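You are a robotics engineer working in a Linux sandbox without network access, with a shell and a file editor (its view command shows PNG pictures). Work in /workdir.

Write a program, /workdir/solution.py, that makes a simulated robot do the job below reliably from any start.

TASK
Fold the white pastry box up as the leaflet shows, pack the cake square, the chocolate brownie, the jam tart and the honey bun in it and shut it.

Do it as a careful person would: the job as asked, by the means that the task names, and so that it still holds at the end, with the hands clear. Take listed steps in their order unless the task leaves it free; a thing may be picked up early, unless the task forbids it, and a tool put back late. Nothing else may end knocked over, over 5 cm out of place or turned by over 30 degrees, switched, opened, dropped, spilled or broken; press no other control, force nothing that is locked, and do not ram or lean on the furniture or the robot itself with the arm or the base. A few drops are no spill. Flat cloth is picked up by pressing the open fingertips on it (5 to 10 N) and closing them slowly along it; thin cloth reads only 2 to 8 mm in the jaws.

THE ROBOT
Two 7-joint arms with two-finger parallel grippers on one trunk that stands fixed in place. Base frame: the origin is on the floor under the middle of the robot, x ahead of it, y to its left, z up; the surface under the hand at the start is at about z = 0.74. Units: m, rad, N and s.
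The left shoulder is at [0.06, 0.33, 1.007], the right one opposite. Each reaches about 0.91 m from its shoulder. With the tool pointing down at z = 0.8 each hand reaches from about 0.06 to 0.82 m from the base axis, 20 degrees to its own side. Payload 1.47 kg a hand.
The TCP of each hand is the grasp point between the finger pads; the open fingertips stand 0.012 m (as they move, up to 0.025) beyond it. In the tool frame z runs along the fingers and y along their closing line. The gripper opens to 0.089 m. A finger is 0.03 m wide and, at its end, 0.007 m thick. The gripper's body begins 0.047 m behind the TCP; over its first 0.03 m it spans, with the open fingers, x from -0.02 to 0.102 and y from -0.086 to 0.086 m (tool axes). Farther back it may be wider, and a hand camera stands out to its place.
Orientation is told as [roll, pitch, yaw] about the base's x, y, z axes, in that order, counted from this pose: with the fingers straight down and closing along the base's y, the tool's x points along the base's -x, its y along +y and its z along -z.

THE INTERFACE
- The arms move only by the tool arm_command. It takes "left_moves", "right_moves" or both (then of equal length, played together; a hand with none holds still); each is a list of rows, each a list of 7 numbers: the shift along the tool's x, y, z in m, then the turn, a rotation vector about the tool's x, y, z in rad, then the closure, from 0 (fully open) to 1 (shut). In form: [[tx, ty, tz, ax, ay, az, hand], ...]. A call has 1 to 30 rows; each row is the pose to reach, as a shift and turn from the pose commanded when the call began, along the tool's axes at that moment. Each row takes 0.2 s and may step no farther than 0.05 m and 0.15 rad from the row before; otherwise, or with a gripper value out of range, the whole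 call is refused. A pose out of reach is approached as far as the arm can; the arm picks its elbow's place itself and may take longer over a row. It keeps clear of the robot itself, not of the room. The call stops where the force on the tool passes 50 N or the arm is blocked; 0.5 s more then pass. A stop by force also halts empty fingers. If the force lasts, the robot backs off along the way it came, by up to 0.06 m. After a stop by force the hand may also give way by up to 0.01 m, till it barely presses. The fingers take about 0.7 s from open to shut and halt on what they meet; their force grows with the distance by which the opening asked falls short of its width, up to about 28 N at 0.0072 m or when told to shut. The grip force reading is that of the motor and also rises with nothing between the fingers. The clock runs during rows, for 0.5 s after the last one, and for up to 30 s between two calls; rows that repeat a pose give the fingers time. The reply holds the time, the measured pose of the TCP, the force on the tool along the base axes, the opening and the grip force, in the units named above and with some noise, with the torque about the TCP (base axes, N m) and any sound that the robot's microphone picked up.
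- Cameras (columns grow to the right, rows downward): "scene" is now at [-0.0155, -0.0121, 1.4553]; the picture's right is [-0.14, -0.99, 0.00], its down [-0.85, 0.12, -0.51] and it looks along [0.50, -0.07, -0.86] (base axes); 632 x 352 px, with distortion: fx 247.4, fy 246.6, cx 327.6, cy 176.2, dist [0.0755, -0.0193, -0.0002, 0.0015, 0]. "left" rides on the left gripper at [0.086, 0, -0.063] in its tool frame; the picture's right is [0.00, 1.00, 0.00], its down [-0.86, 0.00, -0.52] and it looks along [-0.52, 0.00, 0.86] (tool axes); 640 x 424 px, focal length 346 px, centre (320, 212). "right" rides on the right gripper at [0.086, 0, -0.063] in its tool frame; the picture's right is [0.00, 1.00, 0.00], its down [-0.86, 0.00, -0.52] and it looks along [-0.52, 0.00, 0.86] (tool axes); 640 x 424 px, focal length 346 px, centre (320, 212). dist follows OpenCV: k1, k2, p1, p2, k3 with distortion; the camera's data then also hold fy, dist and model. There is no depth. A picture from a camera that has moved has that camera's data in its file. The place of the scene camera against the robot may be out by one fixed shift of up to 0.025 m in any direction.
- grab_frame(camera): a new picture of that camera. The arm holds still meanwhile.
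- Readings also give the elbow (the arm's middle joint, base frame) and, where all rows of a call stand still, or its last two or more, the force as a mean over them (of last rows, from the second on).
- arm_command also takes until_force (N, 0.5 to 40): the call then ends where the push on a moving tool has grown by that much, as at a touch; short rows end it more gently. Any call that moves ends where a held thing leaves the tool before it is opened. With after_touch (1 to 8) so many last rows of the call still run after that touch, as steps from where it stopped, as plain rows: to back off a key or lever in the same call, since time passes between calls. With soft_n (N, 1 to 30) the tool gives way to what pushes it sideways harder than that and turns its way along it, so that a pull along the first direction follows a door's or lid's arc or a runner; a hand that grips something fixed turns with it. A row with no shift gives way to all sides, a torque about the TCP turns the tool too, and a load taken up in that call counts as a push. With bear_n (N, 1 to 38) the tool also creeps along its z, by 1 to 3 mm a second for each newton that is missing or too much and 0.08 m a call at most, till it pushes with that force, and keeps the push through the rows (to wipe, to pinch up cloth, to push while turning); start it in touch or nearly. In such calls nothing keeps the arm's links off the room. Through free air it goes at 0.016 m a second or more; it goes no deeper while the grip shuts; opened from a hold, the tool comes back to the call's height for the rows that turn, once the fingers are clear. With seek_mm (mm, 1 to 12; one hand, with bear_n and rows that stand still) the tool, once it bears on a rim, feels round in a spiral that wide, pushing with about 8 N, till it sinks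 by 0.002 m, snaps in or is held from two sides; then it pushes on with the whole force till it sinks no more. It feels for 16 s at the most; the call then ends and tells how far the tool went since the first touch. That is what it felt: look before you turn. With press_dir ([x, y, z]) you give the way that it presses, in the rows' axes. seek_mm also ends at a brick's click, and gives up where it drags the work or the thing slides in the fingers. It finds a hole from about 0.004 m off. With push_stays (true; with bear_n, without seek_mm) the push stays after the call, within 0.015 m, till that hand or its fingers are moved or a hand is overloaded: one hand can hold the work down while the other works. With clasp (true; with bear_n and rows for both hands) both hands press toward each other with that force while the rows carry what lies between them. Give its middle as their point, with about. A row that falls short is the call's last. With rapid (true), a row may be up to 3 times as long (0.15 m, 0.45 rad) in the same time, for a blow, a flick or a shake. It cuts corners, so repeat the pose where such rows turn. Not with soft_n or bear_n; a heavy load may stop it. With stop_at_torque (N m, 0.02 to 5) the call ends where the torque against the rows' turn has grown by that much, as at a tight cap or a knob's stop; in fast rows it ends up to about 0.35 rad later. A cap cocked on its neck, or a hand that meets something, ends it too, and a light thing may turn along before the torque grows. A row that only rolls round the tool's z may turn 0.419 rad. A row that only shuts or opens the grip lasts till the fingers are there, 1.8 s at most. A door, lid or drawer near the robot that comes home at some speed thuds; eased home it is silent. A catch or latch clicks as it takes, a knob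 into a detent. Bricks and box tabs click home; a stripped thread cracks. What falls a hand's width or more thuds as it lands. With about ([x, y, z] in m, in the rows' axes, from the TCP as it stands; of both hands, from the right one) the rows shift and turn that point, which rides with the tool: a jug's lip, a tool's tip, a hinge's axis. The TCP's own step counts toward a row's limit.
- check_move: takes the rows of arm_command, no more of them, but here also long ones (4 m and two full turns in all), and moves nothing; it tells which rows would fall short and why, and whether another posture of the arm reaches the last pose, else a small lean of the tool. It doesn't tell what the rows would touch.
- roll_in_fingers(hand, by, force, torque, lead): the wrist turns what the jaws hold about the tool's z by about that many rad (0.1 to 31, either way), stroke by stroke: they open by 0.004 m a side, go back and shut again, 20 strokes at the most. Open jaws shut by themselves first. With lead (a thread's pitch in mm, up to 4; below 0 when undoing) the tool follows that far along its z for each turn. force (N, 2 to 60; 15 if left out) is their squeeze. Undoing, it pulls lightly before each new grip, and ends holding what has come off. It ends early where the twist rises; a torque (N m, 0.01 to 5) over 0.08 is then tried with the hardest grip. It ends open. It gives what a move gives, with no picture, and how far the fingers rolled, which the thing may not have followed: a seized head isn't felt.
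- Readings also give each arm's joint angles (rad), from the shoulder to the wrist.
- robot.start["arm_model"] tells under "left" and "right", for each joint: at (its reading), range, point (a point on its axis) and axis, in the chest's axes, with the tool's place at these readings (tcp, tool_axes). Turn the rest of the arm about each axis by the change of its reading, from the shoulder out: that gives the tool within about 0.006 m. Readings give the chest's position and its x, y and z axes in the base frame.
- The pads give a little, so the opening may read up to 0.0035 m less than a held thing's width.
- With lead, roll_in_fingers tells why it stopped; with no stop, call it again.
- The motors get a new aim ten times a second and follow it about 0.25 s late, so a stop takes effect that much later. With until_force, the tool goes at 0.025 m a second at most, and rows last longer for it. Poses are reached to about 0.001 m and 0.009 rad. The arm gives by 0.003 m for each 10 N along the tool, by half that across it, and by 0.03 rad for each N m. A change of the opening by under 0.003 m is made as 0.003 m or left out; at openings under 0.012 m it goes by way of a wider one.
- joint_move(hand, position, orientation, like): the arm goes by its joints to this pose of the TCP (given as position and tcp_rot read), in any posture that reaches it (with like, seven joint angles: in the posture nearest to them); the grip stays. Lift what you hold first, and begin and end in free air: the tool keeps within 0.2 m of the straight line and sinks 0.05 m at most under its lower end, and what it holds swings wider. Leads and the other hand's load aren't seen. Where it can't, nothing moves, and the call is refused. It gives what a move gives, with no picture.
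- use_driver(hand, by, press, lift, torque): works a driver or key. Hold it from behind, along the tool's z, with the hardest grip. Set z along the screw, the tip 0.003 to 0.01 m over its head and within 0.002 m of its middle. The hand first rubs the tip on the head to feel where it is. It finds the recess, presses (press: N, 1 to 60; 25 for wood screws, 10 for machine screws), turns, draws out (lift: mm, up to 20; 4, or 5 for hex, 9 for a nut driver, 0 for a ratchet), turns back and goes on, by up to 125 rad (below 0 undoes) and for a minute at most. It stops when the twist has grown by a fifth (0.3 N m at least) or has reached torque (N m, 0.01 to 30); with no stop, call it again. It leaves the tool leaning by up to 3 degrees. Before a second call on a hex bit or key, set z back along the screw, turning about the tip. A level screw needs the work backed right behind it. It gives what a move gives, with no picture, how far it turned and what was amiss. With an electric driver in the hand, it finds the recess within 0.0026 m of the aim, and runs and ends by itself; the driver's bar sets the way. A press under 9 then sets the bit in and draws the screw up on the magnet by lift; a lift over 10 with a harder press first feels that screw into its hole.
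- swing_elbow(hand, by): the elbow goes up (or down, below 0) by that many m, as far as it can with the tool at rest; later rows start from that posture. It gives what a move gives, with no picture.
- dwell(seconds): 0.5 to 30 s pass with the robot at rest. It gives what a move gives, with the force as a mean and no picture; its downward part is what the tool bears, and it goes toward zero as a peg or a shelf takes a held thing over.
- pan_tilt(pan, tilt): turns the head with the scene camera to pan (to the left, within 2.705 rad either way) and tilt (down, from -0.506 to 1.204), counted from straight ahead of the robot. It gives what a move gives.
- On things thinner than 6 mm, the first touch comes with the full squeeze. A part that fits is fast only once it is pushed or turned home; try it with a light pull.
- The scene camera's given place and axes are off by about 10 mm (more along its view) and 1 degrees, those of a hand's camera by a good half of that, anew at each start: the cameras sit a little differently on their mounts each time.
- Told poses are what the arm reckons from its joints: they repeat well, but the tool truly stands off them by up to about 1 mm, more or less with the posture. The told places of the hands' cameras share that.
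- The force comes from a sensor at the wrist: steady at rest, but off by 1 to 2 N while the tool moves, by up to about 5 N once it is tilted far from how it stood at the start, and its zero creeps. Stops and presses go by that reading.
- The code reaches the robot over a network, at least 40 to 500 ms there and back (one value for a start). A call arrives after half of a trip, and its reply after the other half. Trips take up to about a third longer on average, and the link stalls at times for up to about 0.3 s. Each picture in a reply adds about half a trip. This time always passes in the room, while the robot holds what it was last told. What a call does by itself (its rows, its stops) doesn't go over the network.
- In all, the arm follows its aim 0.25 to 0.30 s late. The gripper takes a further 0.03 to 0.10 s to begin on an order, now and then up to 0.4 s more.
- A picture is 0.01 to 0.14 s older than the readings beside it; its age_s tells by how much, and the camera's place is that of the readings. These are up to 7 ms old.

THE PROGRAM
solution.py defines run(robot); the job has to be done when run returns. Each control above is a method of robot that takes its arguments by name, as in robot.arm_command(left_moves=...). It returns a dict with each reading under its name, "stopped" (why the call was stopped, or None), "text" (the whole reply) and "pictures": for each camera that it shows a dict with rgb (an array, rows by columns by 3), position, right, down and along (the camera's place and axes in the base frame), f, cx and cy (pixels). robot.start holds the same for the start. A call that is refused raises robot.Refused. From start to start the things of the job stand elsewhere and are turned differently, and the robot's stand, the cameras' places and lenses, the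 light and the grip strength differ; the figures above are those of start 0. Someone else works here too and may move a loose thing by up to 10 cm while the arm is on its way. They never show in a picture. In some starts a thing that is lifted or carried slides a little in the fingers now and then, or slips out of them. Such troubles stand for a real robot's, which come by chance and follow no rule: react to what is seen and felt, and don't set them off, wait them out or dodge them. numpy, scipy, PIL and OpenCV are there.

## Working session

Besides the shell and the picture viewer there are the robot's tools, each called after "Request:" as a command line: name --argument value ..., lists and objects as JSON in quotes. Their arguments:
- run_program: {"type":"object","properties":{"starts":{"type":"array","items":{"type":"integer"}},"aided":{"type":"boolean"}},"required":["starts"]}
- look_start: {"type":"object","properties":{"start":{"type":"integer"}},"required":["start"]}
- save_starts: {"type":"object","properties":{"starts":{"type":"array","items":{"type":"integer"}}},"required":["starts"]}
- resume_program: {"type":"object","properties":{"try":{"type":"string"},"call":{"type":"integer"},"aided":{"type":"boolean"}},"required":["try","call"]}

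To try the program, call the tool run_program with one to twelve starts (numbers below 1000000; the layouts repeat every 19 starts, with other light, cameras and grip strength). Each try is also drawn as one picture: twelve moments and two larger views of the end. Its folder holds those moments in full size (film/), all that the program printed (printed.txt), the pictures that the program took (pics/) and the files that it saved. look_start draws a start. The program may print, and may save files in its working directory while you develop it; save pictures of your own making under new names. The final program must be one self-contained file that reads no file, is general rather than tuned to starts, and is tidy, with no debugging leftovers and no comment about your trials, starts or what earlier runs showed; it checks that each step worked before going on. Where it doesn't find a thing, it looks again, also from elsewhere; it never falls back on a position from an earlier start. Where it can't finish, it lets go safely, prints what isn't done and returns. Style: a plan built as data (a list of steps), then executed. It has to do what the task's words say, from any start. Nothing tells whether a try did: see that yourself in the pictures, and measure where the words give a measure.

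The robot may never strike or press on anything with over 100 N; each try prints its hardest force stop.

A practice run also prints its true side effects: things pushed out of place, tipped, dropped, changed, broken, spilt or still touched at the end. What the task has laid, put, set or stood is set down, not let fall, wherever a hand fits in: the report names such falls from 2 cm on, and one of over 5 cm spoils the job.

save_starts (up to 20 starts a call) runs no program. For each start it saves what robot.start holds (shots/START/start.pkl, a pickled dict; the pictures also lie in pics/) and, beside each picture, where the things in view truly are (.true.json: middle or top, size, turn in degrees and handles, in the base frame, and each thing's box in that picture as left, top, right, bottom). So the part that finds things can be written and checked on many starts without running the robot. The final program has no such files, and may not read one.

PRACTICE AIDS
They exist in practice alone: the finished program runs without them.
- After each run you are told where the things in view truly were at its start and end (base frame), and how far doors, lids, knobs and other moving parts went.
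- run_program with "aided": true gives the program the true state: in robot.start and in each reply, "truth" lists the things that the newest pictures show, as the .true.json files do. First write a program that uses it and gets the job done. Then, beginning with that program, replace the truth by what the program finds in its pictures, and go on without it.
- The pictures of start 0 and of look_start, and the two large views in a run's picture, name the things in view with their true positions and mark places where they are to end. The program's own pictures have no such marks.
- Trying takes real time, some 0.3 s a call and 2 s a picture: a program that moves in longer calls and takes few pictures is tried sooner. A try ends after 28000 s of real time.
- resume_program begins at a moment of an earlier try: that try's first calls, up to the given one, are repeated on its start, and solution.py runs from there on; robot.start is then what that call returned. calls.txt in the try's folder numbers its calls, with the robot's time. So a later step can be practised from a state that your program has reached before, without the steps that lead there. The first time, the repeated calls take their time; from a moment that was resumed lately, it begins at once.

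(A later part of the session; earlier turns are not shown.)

```bash
cd /workdir && sed -n 290,460p src/c_job.py
```

```text
        return box.tip((sx * x, way * (83.2 + beyond + lead), z), R, gap, ask)

    ready = push(10, 14 + 49 * cos(job.state[end + " side"]))
    arms.travel(**{hand: ready.raised(60)})
    arms.move(step=20, **{hand: [ready] + [push(angle) for angle in np.linspace(10, 115, 7)]
                          + [astride(50, 15, 0), astride(52, 42, 0)]})
    arms.move(step=20, **{hand: [astride(68, 42, 30)] + [astride(85, 42, 58)] * 2
                          + [astride(85, -28, 58), astride(84, -33, 40), astride(83, -36, 20)] + [astride(82, -36, 6, 0)] * 3})
    arms.move(step=30, **{hand: [astride(84, -33, 40)] + [astride(85, -28, 58)] * 2
                          + [astride(85, 20, 58), astride(85, 20, 58).raised(60)]})


def fold_near_back_ear(job):
    hold_down(job, "right", (45, -235), slanted("right"))
    fold_ear(job, "near", -1, "left")
    job.arms.ease_off("right")


def fold_far_back_ear(job):
    hold_down(job, "left", (0, 55 if job.state["front wall"] < 10 else 35), slanted("left"))
    fold_ear(job, "far", -1, "right")
    job.arms.ease_off("left")


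def fold_front_ear(job, end):
    job.arms.travel(left=job.box.tip((100 * END[end][0], 170, 110), slanted("left")))
    hold_down(job, "right", (0, -62), STEEP)
    fold_ear(job, end, 1, "left")
    job.arms.ease_off("right")


# ------------------------------------------------------------------------ front and back walls

def spoke(angle):
    return cos(angle) * Y + sin(angle) * UP


def pitch_tray(job, grip, hinge, angles):
    """Takes the tray by its far side and tips it over a hinge, which the table then creases."""
    box, arms = job.box, job.arms
    arms.travel(right=grip(40, 40).raised(65))
    arms.move(right=[grip(40, 40), grip(15, 15)] + [grip(3, 0)] * 3)
    check_pinch(job, "right", "the far side")
    tipped = [box.swung(grip(3, 0), hinge, X, angle).raised(1) for angle in (0, *angles)]
    arms.move(right=tipped[1:] + tipped[-1:] * 2)
    arms.move(right=tipped[-2::-1] + [grip(30, 30), grip(40, 40), grip(40, 40), grip(40, 40).raised(68)])


def crease_front_wall(job):
    def grip(gap, ask):
        return job.box.tip((82.3, 50, 23.5), slanted("right", 2), gap, ask)

    stand_by(job, "left")
    pitch_tray(job, grip, FRONT_HINGE, (-8, -16, -24, -32, -42))


def refold_back_ears(job):
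    """An ear that has been pushed out is in the back wall's way."""
    for fold in (fold_near_back_ear, fold_far_back_ear):
        fold(job)
        job.measure()


def crease_back_wall(job):
    def grip(gap, ask):
        return job.box.tip((81.5, 5, 24), axes(-spoke(45), -Y), gap, ask)

    job.arms.travel(left=job.box.tip((-40, 330, 200), slanted("left")))
    pitch_tray(job, grip, BACK_HINGE, (15, 30, 45, 60, 75, 90, 96))


def raise_front_wall(job):
    """Hooks the front flap up, pinches it at the wall's top and bends the inner wall inward."""
    box, arms, first = job.box, job.arms, job.state["front wall"]

    def hook(angle, bite, lean, gap, depth=12):
        R = crosswise(lean)
        return box.tip(FRONT_HINGE + (102 - bite) * spoke(angle) + depth * R[:, 2], R, gap, pad=Y)

    def pinch(wall, inner, gap=3, ask=0, r=-1):
        return job.box.tip(FRONT_HINGE + 49.2 * spoke(wall) + r * spoke(inner), crosswise(90 - inner), gap, ask)

    start = hook(first, -9, 22, 50)
    arms.travel(left=start.raised(80))
    hold_down(job, "right", (0, -59), STEEP, 22)
    lift = [(25, 3, 22, 50), (35, 3, 22, 45), (45, 3, 25, 40), (55, 4, 25, 35, 14), (65, 4, 22, 26, 22)]
    arms.move(step=20, left=[start.raised(20), start, start, hook(first, 3, 22, 50)] + [hook(*a) for a in lift if a[0] > first]
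              + [pinch(75, 72, 20, 20, 20), pinch(82, 80, 14, 14), pinch(82, 82, 12, 12)] + [pinch(82, 82)] * 3)
    check_pinch(job, "left", "the front wall")
    arms.move(left=[pinch(96, 96)] * 3)
    arms.ease_off("right", 80)
    nearer = job.tray_place(min(box.x, max(380, job.edge.x + 75)), max(box.y, -180))
    job.state.update(x=nearer.x, y=nearer.y, yaw=min(box.yaw, np.interp(nearer.y, (-215, -180), (-6, 0))))
    arms.move(left=pinch(92, 94), right=job.box.tip((60, -270, 150), axes(-UP, -Y)))
    arms.move(left=[pinch(70, 96), pinch(50, 100), pinch(42, 120)] + [pinch(36, 140)] * 3)
    arms.move(left=[pinch(48, 115), pinch(50, 100), pinch(50, 100, 30, 30)] + [pinch(50, 100, 40, 40)] * 2
              + [pinch(50, 100, 40, 40, 90)])


def on_back_ears(box, higher):
    return box.tip((0, -83, 49.5 + higher), axes(-UP, -Y), OPEN)


def brace_sides(job):
    """Draws the sides upright by their front ears, then stands the open right fingers on the back ears to keep them so."""
    box, arms = job.box, job.arms

    def ear_top(end, t):
        side = job.state[end + " side"] + t * (92 - job.state[end + " side"])
        up, inward = cos(side) * END[end] + sin(side) * UP, cos(side) * UP - sin(side) * END[end]
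        return 81.5 * END[end] + 83 * Y + CARD / 2 * UP + 40.5 * up + 51 * inward

    def on_front_ears(t, higher):
        far, near = ear_top("far", t), ear_top("near", t)
        return box.tip((far + near) / 2 + higher * UP, axes(np.cross(Y, far - near), Y), min(88.5, far[0] - near[0]))

    arms.travel(left=on_front_ears(0, 70), right=on_back_ears(box, 70))
    arms.move(left=on_front_ears(0, 12), right=on_back_ears(box, 20))
    arms.move(step=10, left=[on_front_ears(0, 1)] + [on_front_ears(t, -1) for t in (0, 0.2, 0.4, 0.6, 0.8, 1, 1)],
              right=[on_back_ears(box, z) for z in (20, 20, 20, 17, 14, 10, 4, 0)])
    arms.bear("right", 16)
    arms.ease_off("left", 85)


def seat_tabs(job):
    """Rocks the pinched walls till they lie together, then leans inward, which shears the tabs down into their slots."""
    box, arms, clicks = job.box, job.arms, job.arms.clicks

    def rock(lean, y, z=17, ask=0, gap=16):
        return box.tip((0, y, z), crosswise(lean), gap, ask)

    arms.move(step=20, left=[rock(0, 75)] * 2)
    for attempt in range(4):
        if attempt:
            arms.move(step=4, right=on_back_ears(box, 0))
            arms.bear("right", 16)
        for path in ([rock(6, 76), rock(12, 77), rock(12, 77)],
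                     [rock(0, 79), rock(-6, 79), rock(-6, 79)],
                     [rock(0, 80), rock(8, 80), rock(8, 80)],
                     [rock(0, 81), rock(-6, 81), rock(0, 81), rock(6, 81), rock(0, 81, 14), rock(0, 81, 14)]):
            if arms.gap("left") > 11:
                arms.move(step=20, left=path)
        arms.move(step=20, left=[rock(0, 76, 15, 26)] * 3)
        arms.move(step=20, left=[rock(0, 83, 11, 20, 10)] + [rock(0, 83, 11, 0, 10)] * 3)
        arms.move(step=4, right=on_back_ears(box, 20))
        for _ in range(2):
            arms.move(step=20, left=[rock(lean, 83, 11, 0, 10) for lean in (4, -12, -12, 0, 0)])
            if arms.clicks >= clicks + 2:
                arms.move(step=30, left=[rock(0, 83, 11, 26, 10)] * 3 + [rock(0, 83, 75, 26, 10)] + [rock(0, 82, 75, 0, 10)] * 3
                          + [rock(0, 82, 60, 0, 10)])
                return
    raise Failed("the tabs do not click home")


def roll_inner_wall(job):
    """Stands the front wall up, rolls the inner wall over the ears and presses it home."""
    box, arms = job.box, job.arms

    def outer(wall, r, lean, gap=74):
        return box.tip(FRONT_HINGE + r * spoke(wall) + CARD / 2 * spoke(wall - 90), crosswise(lean), gap, pad=Y)

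    def inner(angle, lean=0):
        top = min(88, angle - 90 if angle < 160 else 70 + 0.4 * (angle - 160))
        p = FRONT_HINGE + 49.2 * UP + 6.6 * spoke(90 + top) + 39 * spoke(angle) + CARD / 2 * spoke(angle - 90)
        return box.tip(p, crosswise(lean), (87 - p[1]) / cos(lean), pad=-Y)

    ready = outer(job.state["front wall"] - 13, 50, 40)
    brace_sides(job)
    arms.travel(left=ready.shifted(box.R @ (0, 15, 80)))
    arms.move(left=[ready.shifted(box.R @ (0, 15, 0)), ready])
    arms.move(step=20, left=[outer(55, 46, 42), outer(65, 45, 45), outer(78, 44, 52)] + [outer(93, 43, 60)] * 2)
```

```bash
cd /workdir && cat src/b_vision.py src/b2_things.py
```

```text
# ----------------------------------------------------------------------- the blank's panels

CARD = 3.0
Panel = namedtuple("Panel", "name parent pivot axis outline")


def blank_panels():
    """The flat blank. Each panel turns about `axis` through `pivot`; above 0 it folds inward."""
    def both(half):
        return half + [(-x, y) for x, y in half[::-1]]

    def band(name, parent, half):
        y = half[0][1]
        return Panel(name, parent, (0, y), np.sign(y) * X, both(half))

    panels = [Panel("base", None, (0, 0), X, both([(81.5, -86.5), (81.5, 86.6)])),
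              band("front wall", "base", [(83, 86.6), (83, 135.8)]),
              band("wall top", "front wall", [(79.3, 135.8), (79.3, 142.4)]),
              band("inner wall", "wall top", [(79.3, 142.4), (76.3, 188.5)]),
              band("back wall", "base", [(82, -86.5), (82, -135.7)]),
              band("lid", "back wall", [(76.7, -135.7), (76.7, -298.5)]),
              band("flap", "lid", [(73.5, -298.5), (61.5, -340.5)])]
    for end, s in (("far", 1), ("near", -1)):
        def mirrored(points):
            return [(s * x, y) for x, y in points]

        side = end + " side"
        panels += [
            Panel(side, "base", (s * 81.5, 0), -s * Y, mirrored([(81.5, -83.2), (131, -83.2), (131, 83.2), (81.5, 83.2)])),
            Panel(end + " front ear", side, (0, 83.2), X,
                  mirrored([(84.5, 83.2), (129.5, 83.2), (129.5, 123), (119.5, 141.7), (84.5, 141.7)])),
            Panel(end + " back ear", side, (0, -83.2), -X,
                  mirrored([(84.5, -83.2), (129.5, -83.2), (129.5, -123), (119.5, -141.7), (84.5, -141.7)])),
            Panel(end + " wing", "lid", (s * 76.7, 0), -s * Y,
                  mirrored([(76.7, -142), (87, -146), (99, -156), (111, -173), (118, -188), (118, -278), (76.7, -293.5)]))]
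    return panels


PANELS = blank_panels()
NUMBER = {panel.name: i for i, panel in enumerate(PANELS)}


def panel_sides(panel):
    """Yields the two ends and the outward normal of each side of a panel."""
    corners = np.array([(*corner, CARD / 2) for corner in panel.outline])
    for a, b in zip(corners, np.roll(corners, -1, axis=0)):
        normal = unit(np.cross(b - a, UP))
        yield a, b, normal * np.sign(normal @ (a - corners.mean(axis=0)))


def rim_samples(spacing=5.0):
    """Points along all panels' rims: their panel, place, outward normal, and whether the rim is cut."""
    samples = []
    for i, panel in enumerate(PANELS):
        hinges = [other for other in PANELS[1:] if panel.name in (other.name, other.parent)]
        for a, b, normal in panel_sides(panel):
            cut = not any(abs(h.axis @ normal) < 0.01 and abs((a[:2] - h.pivot) @ normal[:2]) < 0.5 for h in hinges)
            count = int(np.linalg.norm(b - a) / spacing)
            samples += [(i, a + (b - a) * (k + 0.5) / count, normal, cut) for k in range(count)]
    return [np.array(column) for column in zip(*samples)]


RIM_PANEL, RIM_POINT, RIM_OUT, RIM_CUT = rim_samples()
PANEL_BOUNDS = [np.array([(*normal, normal @ a) for a, _, normal in panel_sides(panel)]) for panel in PANELS]


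def place_panels(state):
    """The rotations and shifts that take the flat panels to their places in the room."""
    R, t = np.empty((len(PANELS), 3, 3)), np.empty((len(PANELS), 3))
    R[0], t[0] = turn(UP, state["yaw"]), (state["x"], state["y"], 0)
    for i, panel in enumerate(PANELS[1:], 1):
        k, fold, pivot = NUMBER[panel.parent], turn(panel.axis, state[panel.name]), np.array([*panel.pivot, CARD / 2])
        R[i], t[i] = R[k] @ fold, t[k] + R[k] @ (pivot - fold @ pivot)
    return R, t


# ---------------------------------------------------------------------------------- pictures

MOUNT = ("tip", "pan", "roll", "right", "down", "along")


def hand_parts(pose):
    """Convex point sets that cover a hand: its two fingers, its body and its wrist."""
    half, tip = pose.gap / 2, tip_reach(pose.gap)
    finger = [(half, tip), (half + 7, tip), (half + 26, tip - 43), (0.8 * half + 52, -60), (10, -60), (half, tip - 45)]
    parts = [[(x, s * y, z) for x in (-17, 17) for y, z in finger] for s in (-1, 1)]
    parts.append([(x, y, z) for x in (-40, 110) for y in (-55, 55) for z in (-50, -150)])
    parts.append([(x, y, z) for x in (-55, 55) for y in (-55, 55) for z in (-150, -300)])
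    return [pose.p + np.array(part) @ pose.R.T for part in parts]


class View:
    """A picture and its camera. `state` holds the corrections of the hand cameras' mounts."""

    def __init__(self, name, picture, hands):
        self.name, self.rgb, self.hands = name, picture["rgb"], hands
        self.told_place = 1000 * np.array(picture["position"]) - TABLE
        self.told_axes = np.array([picture["right"], picture["down"], picture["along"]], float)
        self.focal = np.array([picture["f"], picture.get("fy", picture["f"])])
        self.centre = np.array([picture["cx"], picture["cy"]]) - 0.5
        self.dist = np.array(picture.get("dist", np.zeros(5)), float)
        self.size = np.array(self.rgb.shape[1::-1])
        self.pale = np.log(self.rgb[:, :, 2].astype(np.float32) + 20)
        red, green, blue = np.moveaxis(np.log(self.rgb.astype(np.float32) + 10), 2, 0)
        self.tones = np.dstack([(red + green + blue) / 3, red - green, green - blue])
        self.slopes, self.free = {}, None

    def camera(self, state):
        fix = np.array([state.get((self.name, part), 0.0) for part in MOUNT])
        return self.told_place + fix[3:] @ self.told_axes, turn(fix[:3], 1) @ self.told_axes

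    def project(self, points, state):
        place, R = self.camera(state)
        c = (points - place) @ R.T
        p = c[..., :2] / np.maximum(c[..., 2:], 1)
        if self.dist.any():
            r2 = np.minimum((p * p).sum(axis=-1, keepdims=True), 2.5)
            p = p * (1 + r2 * (self.dist[0] + r2 * self.dist[1]))
        return p * self.focal + self.centre

    def rays(self, pixels, state):
        p = (pixels - self.centre) / self.focal
        if self.dist.any():
            p = cv2.undistortPoints(p.reshape(-1, 1, 2), np.eye(3), self.dist).reshape(p.shape)
        return unit(np.concatenate([p, np.ones_like(p[..., :1])], axis=-1) @ self.camera(state)[1])

    def on_level(self, pixels, z, state):
        place, rays = self.camera(state)[0], self.rays(np.asarray(pixels, float), state)
        return place + rays * ((z - place[2]) / rays[..., 2:])

    def shows(self, points, state):
        """Which points lie in the picture and are not hidden by a hand."""
        if self.free is None:
            place, R = self.camera(state)
            hidden = np.pad(np.zeros(self.size[::-1] - 2, np.uint8), 1, constant_values=1)
            for part in (part for pose in self.hands for part in hand_parts(pose)):
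                if ((part - place) @ R[2]).min() > 20:
                    cv2.fillConvexPoly(hidden, cv2.convexHull(self.project(part, state).astype(np.int32)), 1)
            self.free = cv2.dilate(hidden, np.ones((9, 9))) == 0
        pixels = np.clip(self.project(points, state), 0, self.size - 1).astype(int)
        return self.free[pixels[..., 1], pixels[..., 0]]

    def fall(self, pixels, normals, blur):
        """How steeply the picture darkens along the normals, scaled to the height of the step."""
        if blur not in self.slopes:
            smooth = cv2.GaussianBlur(self.pale, (0, 0), blur)
            self.slopes[blur] = np.dstack(np.gradient(smooth)[::-1]) * -2.5 * np.hypot(blur, 1.0)
        grid = pixels.reshape(-1, pixels.shape[-2], 2).astype(np.float32)
        slope = np.concatenate([cv2.remap(self.slopes[blur], grid[i:i + 30000], None, cv2.INTER_LINEAR)
                                for i in range(0, len(grid), 30000)])
        return (slope.reshape(pixels.shape) * normals).sum(axis=-1)


# ------------------------------------------------------------------- fitting the box's model

Rims = namedtuple("Rims", "index flat pixel normal")


def panels_hit(view, pixels, state, R, t):
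    """The panel that each pixel shows, or -1."""
    place, rays = view.camera(state)[0], view.rays(pixels, state)
    nearest, hit = np.full(len(pixels), np.inf), np.full(len(pixels), -1)
    for i, bounds in enumerate(PANEL_BOUNDS):
        eye, way = (place - t[i]) @ R[i], rays @ R[i]
        depth = ((CARD if eye[2] > CARD / 2 else 0) - eye[2]) / (way[:, 2] + 1e-12)
        inside = ((eye + depth[:, None] * way) @ bounds[:, :3].T <= bounds[:, 3]).all(axis=1)
        first = inside & (depth > 0) & (depth < nearest)
        nearest[first], hit[first] = depth[first], i
    return hit


def in_room(index, flat, R, t):
    return np.einsum("nij,nj->ni", R[RIM_PANEL[index]], flat) + t[RIM_PANEL[index]]


def visible_rims(view, state, index=None):
    """The rim points at which the picture should step from a white face to something darker."""
    index = np.arange(len(RIM_PANEL)) if index is None else index
    R, t = place_panels(state)
    flat, out, panel = RIM_POINT[index], RIM_OUT[index], RIM_PANEL[index]
    facing = np.sign(((view.camera(state)[0] - in_room(index, flat, R, t)) * R[panel, :, 2]).sum(axis=1))
    half = facing[:, None] * CARD / 2 * UP
    front, along, beyond, back = (view.project(in_room(index, flat + shift, R, t), state)
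                                  for shift in (half, half + np.cross(UP, out), half + out, -half))
    normal = unit((along - front)[:, ::-1] * (1, -1) + 1e-9)
    normal *= np.sign(((beyond - front) * normal).sum(axis=1))[:, None]
    band = ((back - front) * normal).sum(axis=1) * RIM_CUT[index]
    inside, near, far = panels_hit(view, np.concatenate([front + k * normal for k in (-1.5, 2.5, 5)]),
                                   state, R, t).reshape(3, -1)
    clear = view.shows(in_room(index, flat + half, R, t), state)
    keep = clear & (inside == panel) & ((band > 1.2) | (near < 0) & (far < 0))
    return Rims(index[keep], (flat + half)[keep], front[keep], normal[keep])


def evidence(view, pixels, normals, blur):
    """Above 0 where an edge of the card lies at a pixel, below 0 where none does."""
    return np.clip(view.fall(pixels, normals, blur) / 0.45, -0.3, 1) - 0.35


def search_place(view, state, spread, yaw_spread, pitch):
    """The state with the best place on a grid round the given one."""
    rims = visible_rims(view, state)
    keep = np.linspace(0, len(rims.index) - 1, min(len(rims.index), 160)).astype(int)
    centre = np.array([state["x"], state["y"], 0])
    points = in_room(rims.index[keep], rims.flat[keep], *place_panels(state)) - centre
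    shifts = np.array([(x, y, 0) for x in np.arange(-spread[0], spread[0] + 1, pitch)
                       for y in np.arange(-spread[1], spread[1] + 1, pitch)])
    ways = np.cross(view.rays(rims.pixel[keep], state), view.rays(rims.pixel[keep] + rims.normal[keep, ::-1] * (1, -1), state))
    blur = round(max(1.0, 0.6 * pitch * view.focal[0] / np.linalg.norm(view.camera(state)[0] - centre)), 1)
    best = (-np.inf, state)
    for yaw in np.arange(-yaw_spread, yaw_spread + 0.1, pitch / 3):
        R = turn(UP, yaw)
        placed = points @ R.T + centre
        normals = unit(view.project(placed + unit(ways) @ R.T, state) - view.project(placed, state))
        normals *= np.sign((normals * rims.normal[keep]).sum(axis=1))[:, None]
        scores = evidence(view, view.project(placed + shifts[:, None], state), normals, blur).sum(axis=1)
        x, y, _ = centre + shifts[scores.argmax()]
        best = max(best, (scores.max(), {**state, "x": x, "y": y, "yaw": state["yaw"] + yaw}), key=lambda b: b[0])
    return best[1]


def search_folds(views, state, choices):
    """The state with the one of these choices of angles that fits best; in doubt it stays as it is."""
    moved = set(choices[0])
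    for panel in PANELS:
        if panel.parent in moved:
            moved.add(panel.name)
    index = np.flatnonzero(np.isin(RIM_PANEL, [NUMBER[m] for m in moved]))

    def score(choice):
        rims = [visible_rims(view, {**state, **choice}, index) for view in views]
        seen = sum(evidence(v, r.pixel, r.normal, 2.0).sum() for v, r in zip(views, rims) if len(r.index))
        return seen - min(sum(abs(angle - state[name]) for name, angle in choice.items()), 20) / 5

    return {**state, **max(choices, key=score)}


def find_edges(view, rims, reach):
    """For each rim point the distance, along its normal, to the likeliest edge; nan where there is none."""
    if not len(rims.index):
        return np.zeros(0)
    offsets = np.arange(-reach - 1, reach + 1.1, 0.5)
    fall = view.fall(rims.pixel[:, None] + offsets[:, None] * rims.normal[:, None], rims.normal[:, None], 0.7)
    before, mid, after = fall[:, :-2], fall[:, 1:-1], fall[:, 2:]
    merit = np.where((mid >= before) & (mid > after) & (mid > 0.14),
                     np.minimum(mid, 0.6) * np.exp(-0.5 * (offsets[1:-1] / reach) ** 2), 0)
    at = np.arange(len(merit)), merit.argmax(axis=1)
    fine = 0.25 * (after[at] - before[at]) / np.maximum(2 * mid[at] - before[at] - after[at], 1e-6)
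    return np.where(merit[at] > 0, offsets[1:-1][at[1]] + fine, np.nan)


def refine(views, state, leeway, reaches=(10, 7, 5, 3, 3)):
    """Fits the values named in `leeway` to the pictures' edges; leeway tells how far each may be off."""
    names, scale = list(leeway), np.array(list(leeway.values()), float)
    first = np.array([state.get(name, 0.0) for name in names])
    change = np.zeros(len(names))

    def changed(by):
        return {**state, **dict(zip(names, first + by * scale))}

    for reach in reaches:
        matches = []
        for view in views:
            rims = visible_rims(view, changed(change))
            offset = find_edges(view, rims, reach)
            matches.append((view, Rims(*(column[np.isfinite(offset)] for column in rims)), offset[np.isfinite(offset)]))

        def misses(by):
            now = changed(by)
            R, t = place_panels(now)
            return np.concatenate([((view.project(in_room(r.index, r.flat, R, t), now) - r.pixel) * r.normal).sum(axis=1) - offset
                                   for view, r, offset in matches])

        miss = misses(change)
        slope = np.column_stack([(misses(change + 0.01 * e) - miss) / 0.01 for e in np.eye(len(names))])
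        step = np.zeros(len(names))
        for softness in np.geomspace(reach, max(0.6, reach / 5), 5):
            weight = 0.3 / (1 + ((miss + slope @ step) / softness) ** 2) ** 2
            step = -np.linalg.solve(slope.T @ (weight[:, None] * slope) + np.eye(len(names)),
                                    slope.T @ (weight * miss) + change)
        change = change + step
    return changed(change)


def support(views, state, names=None):
    """How many rim points of these panels the pictures confirm, and how many they should show."""
    index = None if names is None else np.flatnonzero(np.isin(RIM_PANEL, [NUMBER[name] for name in names]))
    offsets = np.concatenate([find_edges(view, visible_rims(view, state, index), 3) for view in views])
    return int((np.abs(offsets) < 1.5).sum()), len(offsets)


# ------------------------------------------------------------- table, leaflet and pastries

def level_grid(xs, ys, z):
    return np.stack([*np.meshgrid(xs, ys, indexing="ij"), np.full((len(xs), len(ys)), float(z))], axis=-1)


def colours_at(view, grid, state):
    """Log brightness, red over green and green over blue at a grid of points; nan where unseen."""
    colours = cv2.remap(view.tones, view.project(grid, state).astype(np.float32), None, cv2.INTER_LINEAR)
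    colours[~view.shows(grid, state)] = np.nan
    return colours


def wood_tone(view, state):
    tones = colours_at(view, level_grid(np.arange(200, 700, 5), np.arange(-500, 450, 5), 0), state)
    tones = tones[np.isfinite(tones[..., 0])]
    return np.median(tones[np.abs(tones[:, 1] - np.percentile(tones[:, 1], 85) + 0.04) < 0.08], axis=0)


def wooden(tones):
    """From 0 to 1, how much colours, counted from the wood's own, are like wood rather than card or floor."""
    return np.clip(1.3 + (tones[..., 1] + tones[..., 2] - 0.3 * np.abs(tones[..., 0])) / 0.25, 0, 1)


def find_wood_edge(views, state, xs, ys, wood_beyond):
    """The straight edge across x at which the table's wood begins or ends, and how many mm of it are seen."""
    woods, best = [wood_tone(view, state) for view in views], (0, None)
    for yaw in np.arange(-12, 12.1, 0.5):
        frame = Frame(0, ys.mean(), yaw)
        grid = frame.at(level_grid(xs, ys - ys.mean(), 0))
        share = np.array([wooden(colours_at(view, grid, state) - wood) for view, wood in zip(views, woods)])
        step = np.nan_to_num(share[:, 4:] - share[:, :-4]) * (1 if wood_beyond else -1)
        score = np.tanh(step / 0.5).mean(axis=(0, 2)) * np.ptp(ys)
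        top = np.flatnonzero((score > 0.8 * score.max()) & (np.abs(np.arange(len(score)) - score.argmax()) < 5))
        if score.max() > best[0]:
            best = (score.max(), Frame(*frame.at((np.average(xs[2:-2][top], weights=score[top]), 0, 0))[:2], yaw))
    return best[1], best[0]


def turned_shape(profile):
    return np.array([(r * cos(a), r * sin(a), z) for r, z in profile for a in range(0, 360, 10)])


# grips: the openings that hold it without a dent, one for each of its widths;
# period: the turn that leaves its shape as it was, 0 if it is round;
# tones: the least and the greatest brightness, red over green and green over blue, against the table's wood;
# sharpness: the share of its outline that stands out against the wood; nuts: how many show on its top at least.
Pastry = namedtuple("Pastry", "name grips period tones corners sharpness nuts", defaults=(0.8, 0))
BROWNIE = Pastry("chocolate brownie", (44, 38), 180, [(-1.1, -0.2, -0.35), (0.1, 0.04, 0.04)], block(46.5, 40.5, 21.5), 0.45, 5)
BUN = Pastry("honey bun", (47,), 0, [(-0.35, 0.09, 0.15), (0.6, 0.35, 0.8)], turned_shape([(23, 2), (25.5, 8), (22, 16), (14, 22)]))
TART = Pastry("jam tart", (45.5,), 0, [(-0.9, 0.0, -0.8), (0.7, 1.4, -0.17)], turned_shape([(21, 0), (24.6, 21)]))
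CAKE = Pastry("cake square", (41.5,), 90, [(-0.3, -0.15, 0.15), (0.9, 0.05, 0.45)], block(44.5, 44.5, 24))
PASTRIES = (BROWNIE, BUN, TART, CAKE)


def nut_spots(tones):
    """Marks the small spots that are brighter and no bluer than what lies round them."""
    ring = np.abs(np.hypot(*np.mgrid[-2:3, -2:3]) - 2) < 0.5
    red, yellow = tones @ np.float32((1, 2 / 3, 1 / 3)), tones @ np.float32((0, 1, 1))
    return ((red > rank_filter(red, 8, footprint=ring) + 0.11) & (yellow > rank_filter(yellow, 8, footprint=ring) - 0.01)
            & (red == cv2.dilate(red, np.ones((3, 3)))))


def find_pastry(view, state, pastry, xs, ys, z=0):
    """The place of a pastry that stands at height z within this grid of 2 mm, or None."""
    tones = (colours_at(view, level_grid(xs, ys, z + 20), state) - wood_tone(view, state)).astype(np.float32)
    smooth = cv2.medianBlur(np.nan_to_num(tones), 5)
    amiss = (smooth - np.clip(smooth, *pastry.tones)) / (0.08, 0.03, 0.04)
    alike = np.exp(-0.5 * (amiss ** 2).sum(axis=-1)) * np.isfinite(tones[..., 0])
    radius = np.hypot(*np.mgrid[-44:45:2, -44:45:2])

    def mean(image, inner, outer):
        ring = (radius >= inner) & (radius < outer)
        return cv2.filter2D(image, -1, ring / ring.sum(), borderType=cv2.BORDER_CONSTANT)

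    core = mean(alike, 0, 17)
    if pastry.nuts:
        nuts = mean(nut_spots(np.nan_to_num(tones)) * alike, 0, 25) * (radius < 25).sum()
        match = core * nuts * (nuts > pastry.nuts)
    else:
        sharp = np.nan_to_num(np.tanh((np.linalg.norm(np.gradient(tones, axis=(0, 1)), axis=(0, 3)) / 0.12) ** 2))
        match = core * (1 - 0.8 * mean(alike, 33, 44)) * mean(sharp, 0, 30)
    if z == 0:
        match *= mean(np.nan_to_num(wooden(tones), nan=0.5), 33, 44) > 0.3
    match = cv2.GaussianBlur(match, (0, 0), 2)
    peaks = np.argwhere((match == cv2.dilate(match, np.ones((15, 15)))) & (core > 0.4) & (match > 0.02))
    for i, j in sorted(peaks, key=lambda peak: -match[tuple(peak)])[:4]:
        place, share = fit_pastry(view, state, pastry, Frame(xs[i], ys[j], 0), z)
        if share > pastry.sharpness and (pastry not in (BUN, CAKE) or looks_round(view, state, place, z) == (pastry is BUN)):
            return place
    return None


def looks_round(view, state, place, z):
    """Tells the bun from the cake square, which is much the same colour."""
    return fit_pastry(view, state, BUN, place, z)[1] > fit_pastry(view, state, CAKE, place, z)[1] + 0.06


def fit_pastry(view, state, pastry, place, z=0, in_sight=0.95):
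    """Lays the pastry's outline on the picture's edges; gives its place and the share of outline found."""
    slopes = np.stack(np.gradient(cv2.GaussianBlur(view.tones, (0, 0), 1.0) * np.float32((1, 3, 3)), axis=(0, 1))[::-1], axis=-1)

    def best_near(frame, spread, pitch):
        corners = frame.at(pastry.corners) + z * UP
        pixels = view.project(corners, state)
        hull = cv2.convexHull(pixels.astype(np.float32), returnPoints=False).ravel()
        sides = [(a, b, int(np.linalg.norm(pixels[a] - pixels[b]) / 4) + 1) for a, b in zip(hull, np.roll(hull, -1))]
        points = np.array([corners[a] + (corners[b] - corners[a]) * (k + 0.5) / n for a, b, n in sides for k in range(n)])
        normals = np.array([unit((pixels[b] - pixels[a])[::-1] * (1, -1)) for a, b, n in sides for _ in range(n)])
        seen = view.shows(points, state)
        steps = np.arange(-spread, spread + 0.01, pitch)
        shifts = level_grid(steps, steps, 0).reshape(-1, 3)
        at = view.project(points + shifts[:, None], state).astype(np.float32)
        slope = sum(cv2.remap(slopes[..., k], at, None, cv2.INTER_LINEAR) * normals[:, k:k + 1] for k in (0, 1))
        slope = uniform_filter1d(slope, max(3, len(points) // 12), axis=1, mode="wrap")
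        score = (np.tanh(np.linalg.norm(slope, axis=-1) / 0.08) * seen).sum(axis=1) / max(seen.sum(), in_sight * len(seen))
        return score.max(), Frame(*(frame.origin + shifts[score.argmax()])[:2], frame.yaw)

    def best(frames, spread, pitch):
        return max((best_near(frame, spread, pitch) for frame in frames), key=lambda found: found[0])

    _, place = best([Frame(place.x, place.y, yaw) for yaw in range(0, max(pastry.period, 1), 4)], 12, 1.2)
    share, place = best([Frame(place.x, place.y, place.yaw + by) for by in (range(-3, 4) if pastry.period else [0])], 1.5, 0.3)
    return place, share
```

```bash
cd /workdir && cat src/dev.py; cat src/dev2.py | head -80; cat src/x_exp.py; cat mk; cat lg; cat lf; cat ed.py; ls; ls tries | tail -20
```

```text
# ---- development overlay
import pickle, time
np.set_printoptions(precision=1, suppress=True, linewidth=200)
TRUTH = {}
SHORT = {'left side':'far side','right side':'near side','left front ear':'far front ear','right front ear':'near front ear','left back ear':'far back ear','right back ear':'near back ear','front wall':'front wall','wall top':'wall top','inner wall':'inner wall','back wall':'back wall','lid':'lid','left lid wing':'far wing','right lid wing':'near wing','lid flap':'flap'}
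def abbr(n): return ''.join(w[0] for w in n.split()) if ' ' in n else n
def log(*a):
    with open('log.txt', 'a') as f: f.write(' '.join(map(str, a)) + '\n')
def true_state(T=None):
    T = TRUTH if T is None else T
    s = {b: T[a]['now'] for a, b in SHORT.items() if a in T}
    if 'white pastry box' in T:
        b = T['white pastry box']; s.update(x=b['centre'][0]*1000, y=b['centre'][1]*1000, yaw=b['yaw'] % 360 - 180, tilt=b['tilt'])
    return s
def fmt(s): return ' '.join(f'{abbr(k)}={v:.0f}' for k, v in s.items() if isinstance(k, str) and (abs(v) > 2.5 or k in ('yaw',)))
def fresh(r): return {x['name'].replace('white pastry box ', ''): x for x in r.get('truth') or []}
class Spy:
    def __init__(s, r, n=0):
        s.r, s.n, s.start, s.tag, s.last = r, n, r.start, '', r.start
        TRUTH.update(fresh(r.start)); s.recent = {}
    def __getattr__(s, k):
        f = getattr(s.r, k)
        if not callable(f) or k == 'Refused': return f
        def g(**a):
            s.n += 1; r = f(**a); TRUTH.update(fresh(r))
            if 'left_tcp_rot' in r: s.last = r
            if k != 'grab_frame': s.recent = {}
            else:
                s.recent.update(fresh(r))
                p = dict(r['pictures'][a['camera']]); p['rgb'] = cv2.imencode('.png', p['rgb'])[1]
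                with open('views.pkl', 'ab') as o:
                    pickle.dump(dict(n=s.n, tag=s.tag, cam=a['camera'], pic=p, truth=fresh(r), all=dict(TRUTH), reply={k: v for k, v in s.last.items() if k not in ('pictures', 'truth')}), o)
            return r
        return g

# ---- development hooks
import sys, traceback, base64
SPY = None
def extra(r):
    skip = ('time', 'left_', 'right_', 'chest', 'head', 'left joints', 'right joints')
    return ' | '.join(l for l in r['text'].split('\n') if not l.startswith(skip))
_send = Arms.send
def send(A, batch, options):
    before = dict(TRUTH); done = _send(A, batch, options); f = sys._getframe(2)
    while f.f_code.co_name in ('travel', 'bear', 'ease_off', 'hold_down'): f = f.f_back
    B = JOB.box if 'x' in JOB.state else ROOM; t = true_state(fresh(A.reply)); o = true_state(before); s = ''
    for h in (HANDS if globals().get('BOTH') else batch):
        q = A.pose(h); s += f" {h[0].upper()}{B.local(q.p + q.R[:, 2] * tip_reach(A.gap(h))).round().astype(int).tolist()}F{(B.R.T @ A.reply[h + '_contact_force']).round().astype(int).tolist()}g{A.gap(h):.0f}/{A.grip(h):.{int(A.grip(h) < 5 and A.grip(h) > 0.3)}f}".replace(', ', ',')
    ch = ' '.join(f'{abbr(k)}={v:.0f}' for k, v in t.items() if k not in ('x', 'y', 'yaw') and abs(v - o.get(k, 0)) > 1.5)
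    d = f" d{B.local(np.array([t['x'], t['y'], 0]))[:2].round().astype(int).tolist()}{t['yaw'] - B.yaw:+.0f}".replace(', ', ',') if 'x' in t else ''
    log(f'   {SPY.n} {f.f_code.co_name[:12]}:{f.f_lineno - f.f_code.co_firstlineno}{s} {ch}{d} {extra(A.reply)[:200]}')
    return done
Arms.send = send
_measure = Job.measure
def measure(job, folds=()):
    try: _measure(job, folds)
    finally:
        t = true_state(SPY.recent); SPY.recent = {}
        err = {k: job.state[k] - v for k, v in t.items() if k in job.state}
        log('  seen', fmt(job.state), '| true', fmt(t), '| err', ' '.join(f'{abbr(k)}={v:.1f}' for k, v in err.items() if abs(v) > (1.5 if k in ('x', 'y') else 0.9 if k == 'yaw' else 3)))
        if CHEAT and t:
            bad = {k: t[k] for k, v in err.items() if abs(v) > (3.5 if k in ('x', 'y') else 2 if k == 'yaw' else 5)}
            if bad: log('  CHEAT', list(bad)); job.state.update(bad)
Job.measure = measure
_failed = Failed.__init__
def failed(e, *a):
    _failed(e, *a); log('  !!', *a)
Failed.__init__ = failed
_held = held_offset
def held_offset(job, p):
    SPY.tag = 'held' + p.name; o = _held(job, p); t = SPY.recent.get(p.name)
    log('  held', o[:2], 'true', t and (np.array(t['centre']) * 1000 - TABLE - job.arms.pose('left').tip), 'F', job.arms.grip('left')); return o
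_look = look_into_tray
def look_into_tray(job):
    SPY.tag = 'tray'; r = _look(job)
    log('  tray', {k[-4:]: (job.box.local(job.places[k].origin)[:2].round(), k in TRUTH and job.box.local(np.array(TRUTH[k]['centre']) * 1000)[:2].round()) for k in r}); return r
_carry_out = carry_out
def carry_out(job, step):
    i = PLAN.index(step)
    if not FROM <= i <= TO: return
    SPY.tag = f'{i}'; log(f'== {i} {step.name} after call {SPY.n} t={SPY.last["time"]}')
    with open('jobs.pkl', 'ab') as o: pickle.dump((SPY.n, i, dict(state=job.state, back=job.leaflet and (job.leaflet.x, job.leaflet.y, job.leaflet.yaw), edge=job.edge and (job.edge.x, job.edge.y, job.edge.yaw), places={k: (v.x, v.y, v.yaw) for k, v in job.places.items()}, aim={h: (a.p, a.R, a.gap) for h, a in job.arms.aim.items()})), o)
    try: _carry_out(job, step)
    except Exception as e:
        log('FAILED', repr(e), '' if isinstance(e, Failed) else traceback.format_exc()); raise Failed('dev') from None
    if i == 0: log('  edge', job.edge.x, job.edge.yaw, 'leaflet', job.leaflet.origin, job.leaflet.yaw, fmt(job.state), '| true', fmt(true_state()))
    if i == 1: log('  places', {k[:4]: ((v.origin - np.array(TRUTH[k]['centre']) * 1000)[:2].round() if k in TRUTH else v.origin.round()) for k, v in job.places.items()})
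_init = Job.__init__
def init(job, robot):
    global JOB, SPY
    SPY = Spy(robot, AT); _init(job, SPY); JOB = job
    if SAVED:
        d = pickle.loads(base64.b64decode(SAVED)); job.state, job.leaflet = d['state'], Frame(*d['back']); job.edge = Frame(*d['edge'])
        job.places = {k: Frame(*v) for k, v in d['places'].items()}; job.arms.aim = {h: Pose(*a) for h, a in d['aim'].items()}
Job.__init__ = init
_run = run
def run(robot):
    _run(robot); log('== end', SPY.n, fmt(true_state()))
BOTH = True
#!/usr/bin/env python3
# mk [final] | mk dev [from=RUN:STEP] [to=N] [cheat=0/1]
import sys,glob,pickle,base64,py_compile
a=dict(x.split('=') for x in sys.argv[2:]); rd=lambda f:open('/workdir/src/'+f).read()
src=''.join(rd(f) for f in('a_core.py','b_vision.py','b2_things.py','c_job.py','d_plan.py'))
if sys.argv[1]=='dev':
    at,fr,saved=0,0,''
    if 'from' in a:
        run,step=a['from'].split(':'); d=glob.glob(f'/workdir/runs/{run}*')[0]
        with open(d+'/jobs.pkl','rb') as f:
            while True:
                at,fr,j=pickle.load(f)
                if fr==int(step): break
        saved=base64.b64encode(pickle.dumps(j)).decode(); print('resume',d.split('/')[-1],'call',at)
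    src+=rd('dev.py')+f"AT,FROM,TO,CHEAT,SAVED={at},{fr},{a.get('to',99)},{a.get('cheat',1)},'{saved}'\n"+rd('dev2.py')+(rd(a['exp']) if 'exp' in a else '')
open('/workdir/solution.py','w').write(src); py_compile.compile('/workdir/solution.py',doraise=True)
#!/bin/bash
# lg RUN [STEP...] : summary lines, or all lines of these steps
d=$(ls -d /workdir/runs/$1* | head -1); shift
if [ -z "$1" ]; then grep -v '^   [0-9]' $d/log.txt | sed -E 's/^  seen .*\| true/  true/; s/ after call/ @/' | cut -c1-${W:-170} | paste -sd' ' | sed 's/ == /\n/g' | sed -E 's/ +/ /g; s/^([0-9]+) [^@]*@ ([0-9]+) t=[0-9.]+/\1@\2/'; else
for s in "$@"; do sed -n "/^== $s /,/^== $((s+1)) /p" $d/log.txt | grep -v "^== $((s+1)) " | sed -E 's/^  seen .*\| true/  true/; s/the commanded pose.*//' | cut -c1-${W:-200}; done; fi
#!/bin/bash
# lf RUN : only the troubles and the steps' call numbers
for d in /workdir/runs/$1*; do echo "## $(basename $d): $(grep -E '^== |!!|^FAILED' $d/log.txt | sed -E 's/^== ([0-9]+) .* after call ([0-9]+).*/\1@\2/; s/^  !! /!/; s/^== end ([0-9]+).*/end@\1/' | cut -c1-70 | paste -sd' ')"; done
A,B,B2,C,D='/workdir/src/a_core.py','/workdir/src/b_vision.py','/workdir/src/b2_things.py','/workdir/src/c_job.py','/workdir/src/d_plan.py'
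def sub(f,a,b):
    s=open(f).read(); assert s.count(a)==1,(f,s.count(a),a); open(f,'w').write(s.replace(a,b))
def cut(f,a,b,new):
    s=open(f).read(); i=s.index(a); j=s.index(b,i) if b else len(s); open(f,'w').write(s[:i]+new+s[j:])
__pycache__
dev.py
e_.py
ed.py
f2.py
f3.py
f4.py
geom.py
lay.py
lf
lg
lib.py
main.py
mk
mont
old
pics
pset.py
ptest.py
rect.py
runs
shots
sim.py
solution.py
src
start0
t1.py
t10.py
t11.py
t12.py
t13.py
t14.py
t15.py
t16.py
t17.py
t2.py
t3.py
t4.py
t5.py
t6.py
t7.py
t8.py
t9.py
v
vt.pyls: cannot access 'tries': No such file or directory
```

```bash
cd /workdir && ./lf 072; W=230 ./lg 072_start11 20 | head -40; W=230 ./lg 072_start15 20 | head -24
```

```text
## 072_start10: 0@0 1@11 2@13 3@31 4@44 5@54 6@65 7@76 8@88 9@100 10@108 11@121 12@148 13@156 14@177 15@191 16@206 17@220 18@234 19@249 20@256 end@274
## 072_start11: 0@0 1@11 2@13 3@24 4@36 5@46 6@57 7@68 8@80 9@92 10@100 11@113 12@140 13@148 14@169 15@183 16@197 17@211 18@225 19@239 20@246 !the arm was stopped: stopped in row 10 (left hand): the force on the  end@265
## 072_start13: 0@0 1@11 2@13 3@30 4@42 5@52 6@63 7@74 8@86 9@98 10@106 11@119 12@153 13@161 14@182 15@196 16@211 17@227 18@241 19@255 20@262 end@279
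## 072_start14: 0@0 1@11 2@13 3@30 4@43 5@53 6@64 7@75 8@87 9@99 10@107 11@120 12@154 13@162 14@183 15@197 16@219 17@233 18@247 19@261 20@268 end@285
## 072_start15: 0@0 1@11 2@13 3@24 4@36 5@46 6@57 7@69 8@81 9@93 10@101 11@114 12@140 13@148 14@169 15@183 16@197 17@213 18@227 19@241 20@249 !not folded far enough: back wall and lid FAILED Failed('not folded far enough: back wall and lid')  !dev end@322
## 072_start18: 0@0 1@11 2@13 3@23 4@35 5@45 6@56 7@67 8@79 9@91 10@99 11@113 12@139 13@147 14@168 15@182 16@196 17@210 18@224 19@238 20@246 !the arm was stopped: stopped in row 10 (left hand): the force on the  end@281
## 072_start8: 0@0 1@11 2@13 3@23 4@35 5@45 6@56 7@67 8@79 9@91 10@99 11@112 12@138 13@146 14@167 15@181 16@196 !the honey bun is not in the hand !the honey bun is not seen in the tray !the honey bun is not seen in the tray !the honey bun is not seen in the tray !the honey bun is not seen in the tray FAILED Failed(Failed('the honey bun is not seen in the tray'))  !dev end@302
## 072_start9: 0@0 1@11 2@13 3@30 4@42 5@52 6@63 7@74 8@86 9@98 10@106 11@119 12@146 13@154 14@175 15@189 16@204 17@225 18@239 19@253 20@260 end@278
== 20 shut the lid after call 246 t=496.5
   247 shut_lid:22 L[1,105,130]F[-1,-3,3]g0/21 R[-3,-319,125]F[0,1,0]g0/23  d[0,0]+0 
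   248 shut_lid:23 L[1,91,38]F[-1,-2,3]g0/22  d[0,0]+0 
   249 shut_lid:24 R[-1,-112,72]F[0,0,0]g85/0.9 bw=85 lid=7 d[0,0]+0 
   250 shut_lid:26 R[-1,-69,73]F[0,-1,0]g85/0 bw=90 lid=30 d[0,1]-1 
   251 shut_lid:27 R[-1,-57,51]F[0,-1,1]g85/0.4 lid=65 d[0,1]-1 
   252 shut_lid:28 L[1,125,85]F[-1,-3,3]g0/21  d[0,1]-1 
   253 shut_lid:29 R[0,-53,46]F[0,0,1]g85/0.8 lid=73 d[0,5]-1 
   254 shut_lid:30 L[2,73,82]F[-1,2,4]g0/21 bw=86 lid=78 flap=87 d[0,0]-1 
   255 shut_lid:31 L[3,77,67]F[-1,2,9]g0/22 R[0,-52,47]F[-4,-8,16]g89/13  d[0,-1]-1 
   256 shut_lid:32 L[1,115,125]F[-1,-2,3]g0/21  d[0,0]-1 
   257 shut_lid:33 R[2,-48,48]F[-6,-9,34]g88/14  d[2,3]+0 
   258 shut_lid:34 L[4,58,90]F[-2,1,8]g0/0 wt=95 iw=84 d[3,5]+0 stops so far: 1, the hardest at 64 N | stopped in row 10 (left hand): the force on the tool passed its limit at 64 N (the readings are from after the stop); 
  !! the arm was stopped: stopped in row 10 (left hand): the force on the tool passed its limit at 64 N (the readings are from after the stop); 
   259 let_go:7 L[5,58,91]F[0,-1,3]g0/0  d[4,7]+0 stops so far: 1, the hardest at 64 N | stopped in row 4 (right hand): the held thing left the tool; 
   260 let_go:7 L[4,64,174]F[0,-1,1]g0/0 bw=90 lid=76 flap=65 d[4,9]+0 stops so far: 1, the hardest at 64 N
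   261 let_go:7 R[8,-57,162]F[0,1,0]g89/0 bw=65 lid=57 d[4,9]+0 stops so far: 1, the hardest at 64 N
   262 look_down:4 L[-1,83,193]F[0,-1,1]g88/0 R[11,-141,303]F[0,0,0]g89/0 lid=47 d[4,9]+0 stops so far: 1, the hardest at 64 N
  true ns=91 ffe=90 nfe=90 fw=90 wt=95 iw=84 lid=47 fw=92 nw=92 flap=65 x=423 y=8 yaw=0 | err nfe=13.5 wt=-5.6 iw=5.7 lid=44.8 fw=-5.0
== end 265 fs=90 ns=91 ffe=90 nfe=90 fbe=89 nbe=90 fw=90 wt=95 iw=84 bw=65 lid=47 fw=92 nw=92 flap=65 x=423 y=8 yaw=0
== 20 shut the lid after call 249 t=524.4
   250 shut_lid:22 L[-1,105,131]F[0,1,0]g0/21 R[-1,-318,123]F[0,0,0]g0/23  d[1,0]-0 
   251 shut_lid:23 L[-1,91,39]F[0,1,0]g0/20  d[1,0]-0 
   252 shut_lid:24 R[-1,-111,73]F[0,0,1]g85/0 bw=86 lid=7 d[0,1]-0 
   253 shut_lid:26 R[-2,-68,73]F[-1,-1,0]g85/0 bw=90 lid=30 d[1,1]-0 
   254 shut_lid:27 R[-1,-56,50]F[0,1,2]g85/1.1 lid=66 d[1,1]-0 
   255 shut_lid:28 L[-1,125,85]F[0,1,0]g0/21  d[1,1]-0 
   256 shut_lid:29 R[-1,-52,46]F[0,0,1]g85/0.9 lid=74 d[1,4]-0 
   257 shut_lid:30 L[0,73,83]F[0,6,1]g0/22 bw=86 lid=80 flap=70 d[1,-1]-0 
   258 shut_lid:31 L[0,77,66]F[-1,6,2]g0/21 R[0,-52,41]F[0,-4,4]g86/3.4 lid=86 flap=54 d[2,-1]-0 
   259 shut_lid:32 L[0,107,80]F[0,1,0]g0/20 bw=90 lid=84 d[1,0]-0 stopped in row 3 (right hand): the held thing left the tool; 
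   260 shut_lid:32 L[0,115,125]F[0,1,0]g0/21  d[1,0]-0 
   261 shut_lid:33 R[-1,-48,37]F[-3,-1,11]g88/8 lid=87 flap=26 d[1,0]-0 
   262 shut_lid:34 L[0,61,55]F[-3,2,8]g0/20 lid=90 flap=-3 d[1,0]-0 
   263 shut_lid:35 L[0,62,113]F[0,1,1]g0/20 R[-2,-69,99]F[0,0,0]g85/0 bw=85 lid=73 flap=24 d[1,0]-0 stopped in row 3 (right hand): the held thing left the tool; 
   264 shut_lid:35 L[0,62,142]F[0,1,0]g0/20 R[0,-79,138]F[0,0,0]g85/0 bw=83 lid=65 d[1,0]-0 
   265 look_down:4 L[1,83,193]F[0,1,0]g88/0 R[9,-142,303]F[0,1,0]g88/0 lid=52 flap=28 d[1,0]-0 
  true ns=91 ffe=90 nfe=90 fw=89 wt=88 iw=91 lid=52 fw=93 nw=93 flap=28 x=422 yaw=0 | err ffe=14.6 nfe=12.3 lid=37.3 nw=-4.8 flap=58.1
   269 shut_lid:22 L[0,105,130]F[0,1,0]g0/22 R[0,-159,278]F[0,0,-1]g0/21  d[0,-1]-0 
   270 shut_lid:23 L[0,92,38]F[0,1,0]g0/22  d[0,-1]-0 
   271 shut_lid:24 R[1,-111,79]F[-1,1,1]g85/0 bw=54 lid=56 d[0,-1]-0 
   272 shut_lid:26 R[1,-68,80]F[0,0,0]g85/0.8 bw=87 d[0,1]-0 
   273 shut_lid:27 R[2,-56,58]F[-1,-1,0]g85/0.5 lid=65 d[0,1]-0 
   274 shut_lid:28 L[0,125,84]F[0,1,0]g0/22  d[1,2]-0 
```

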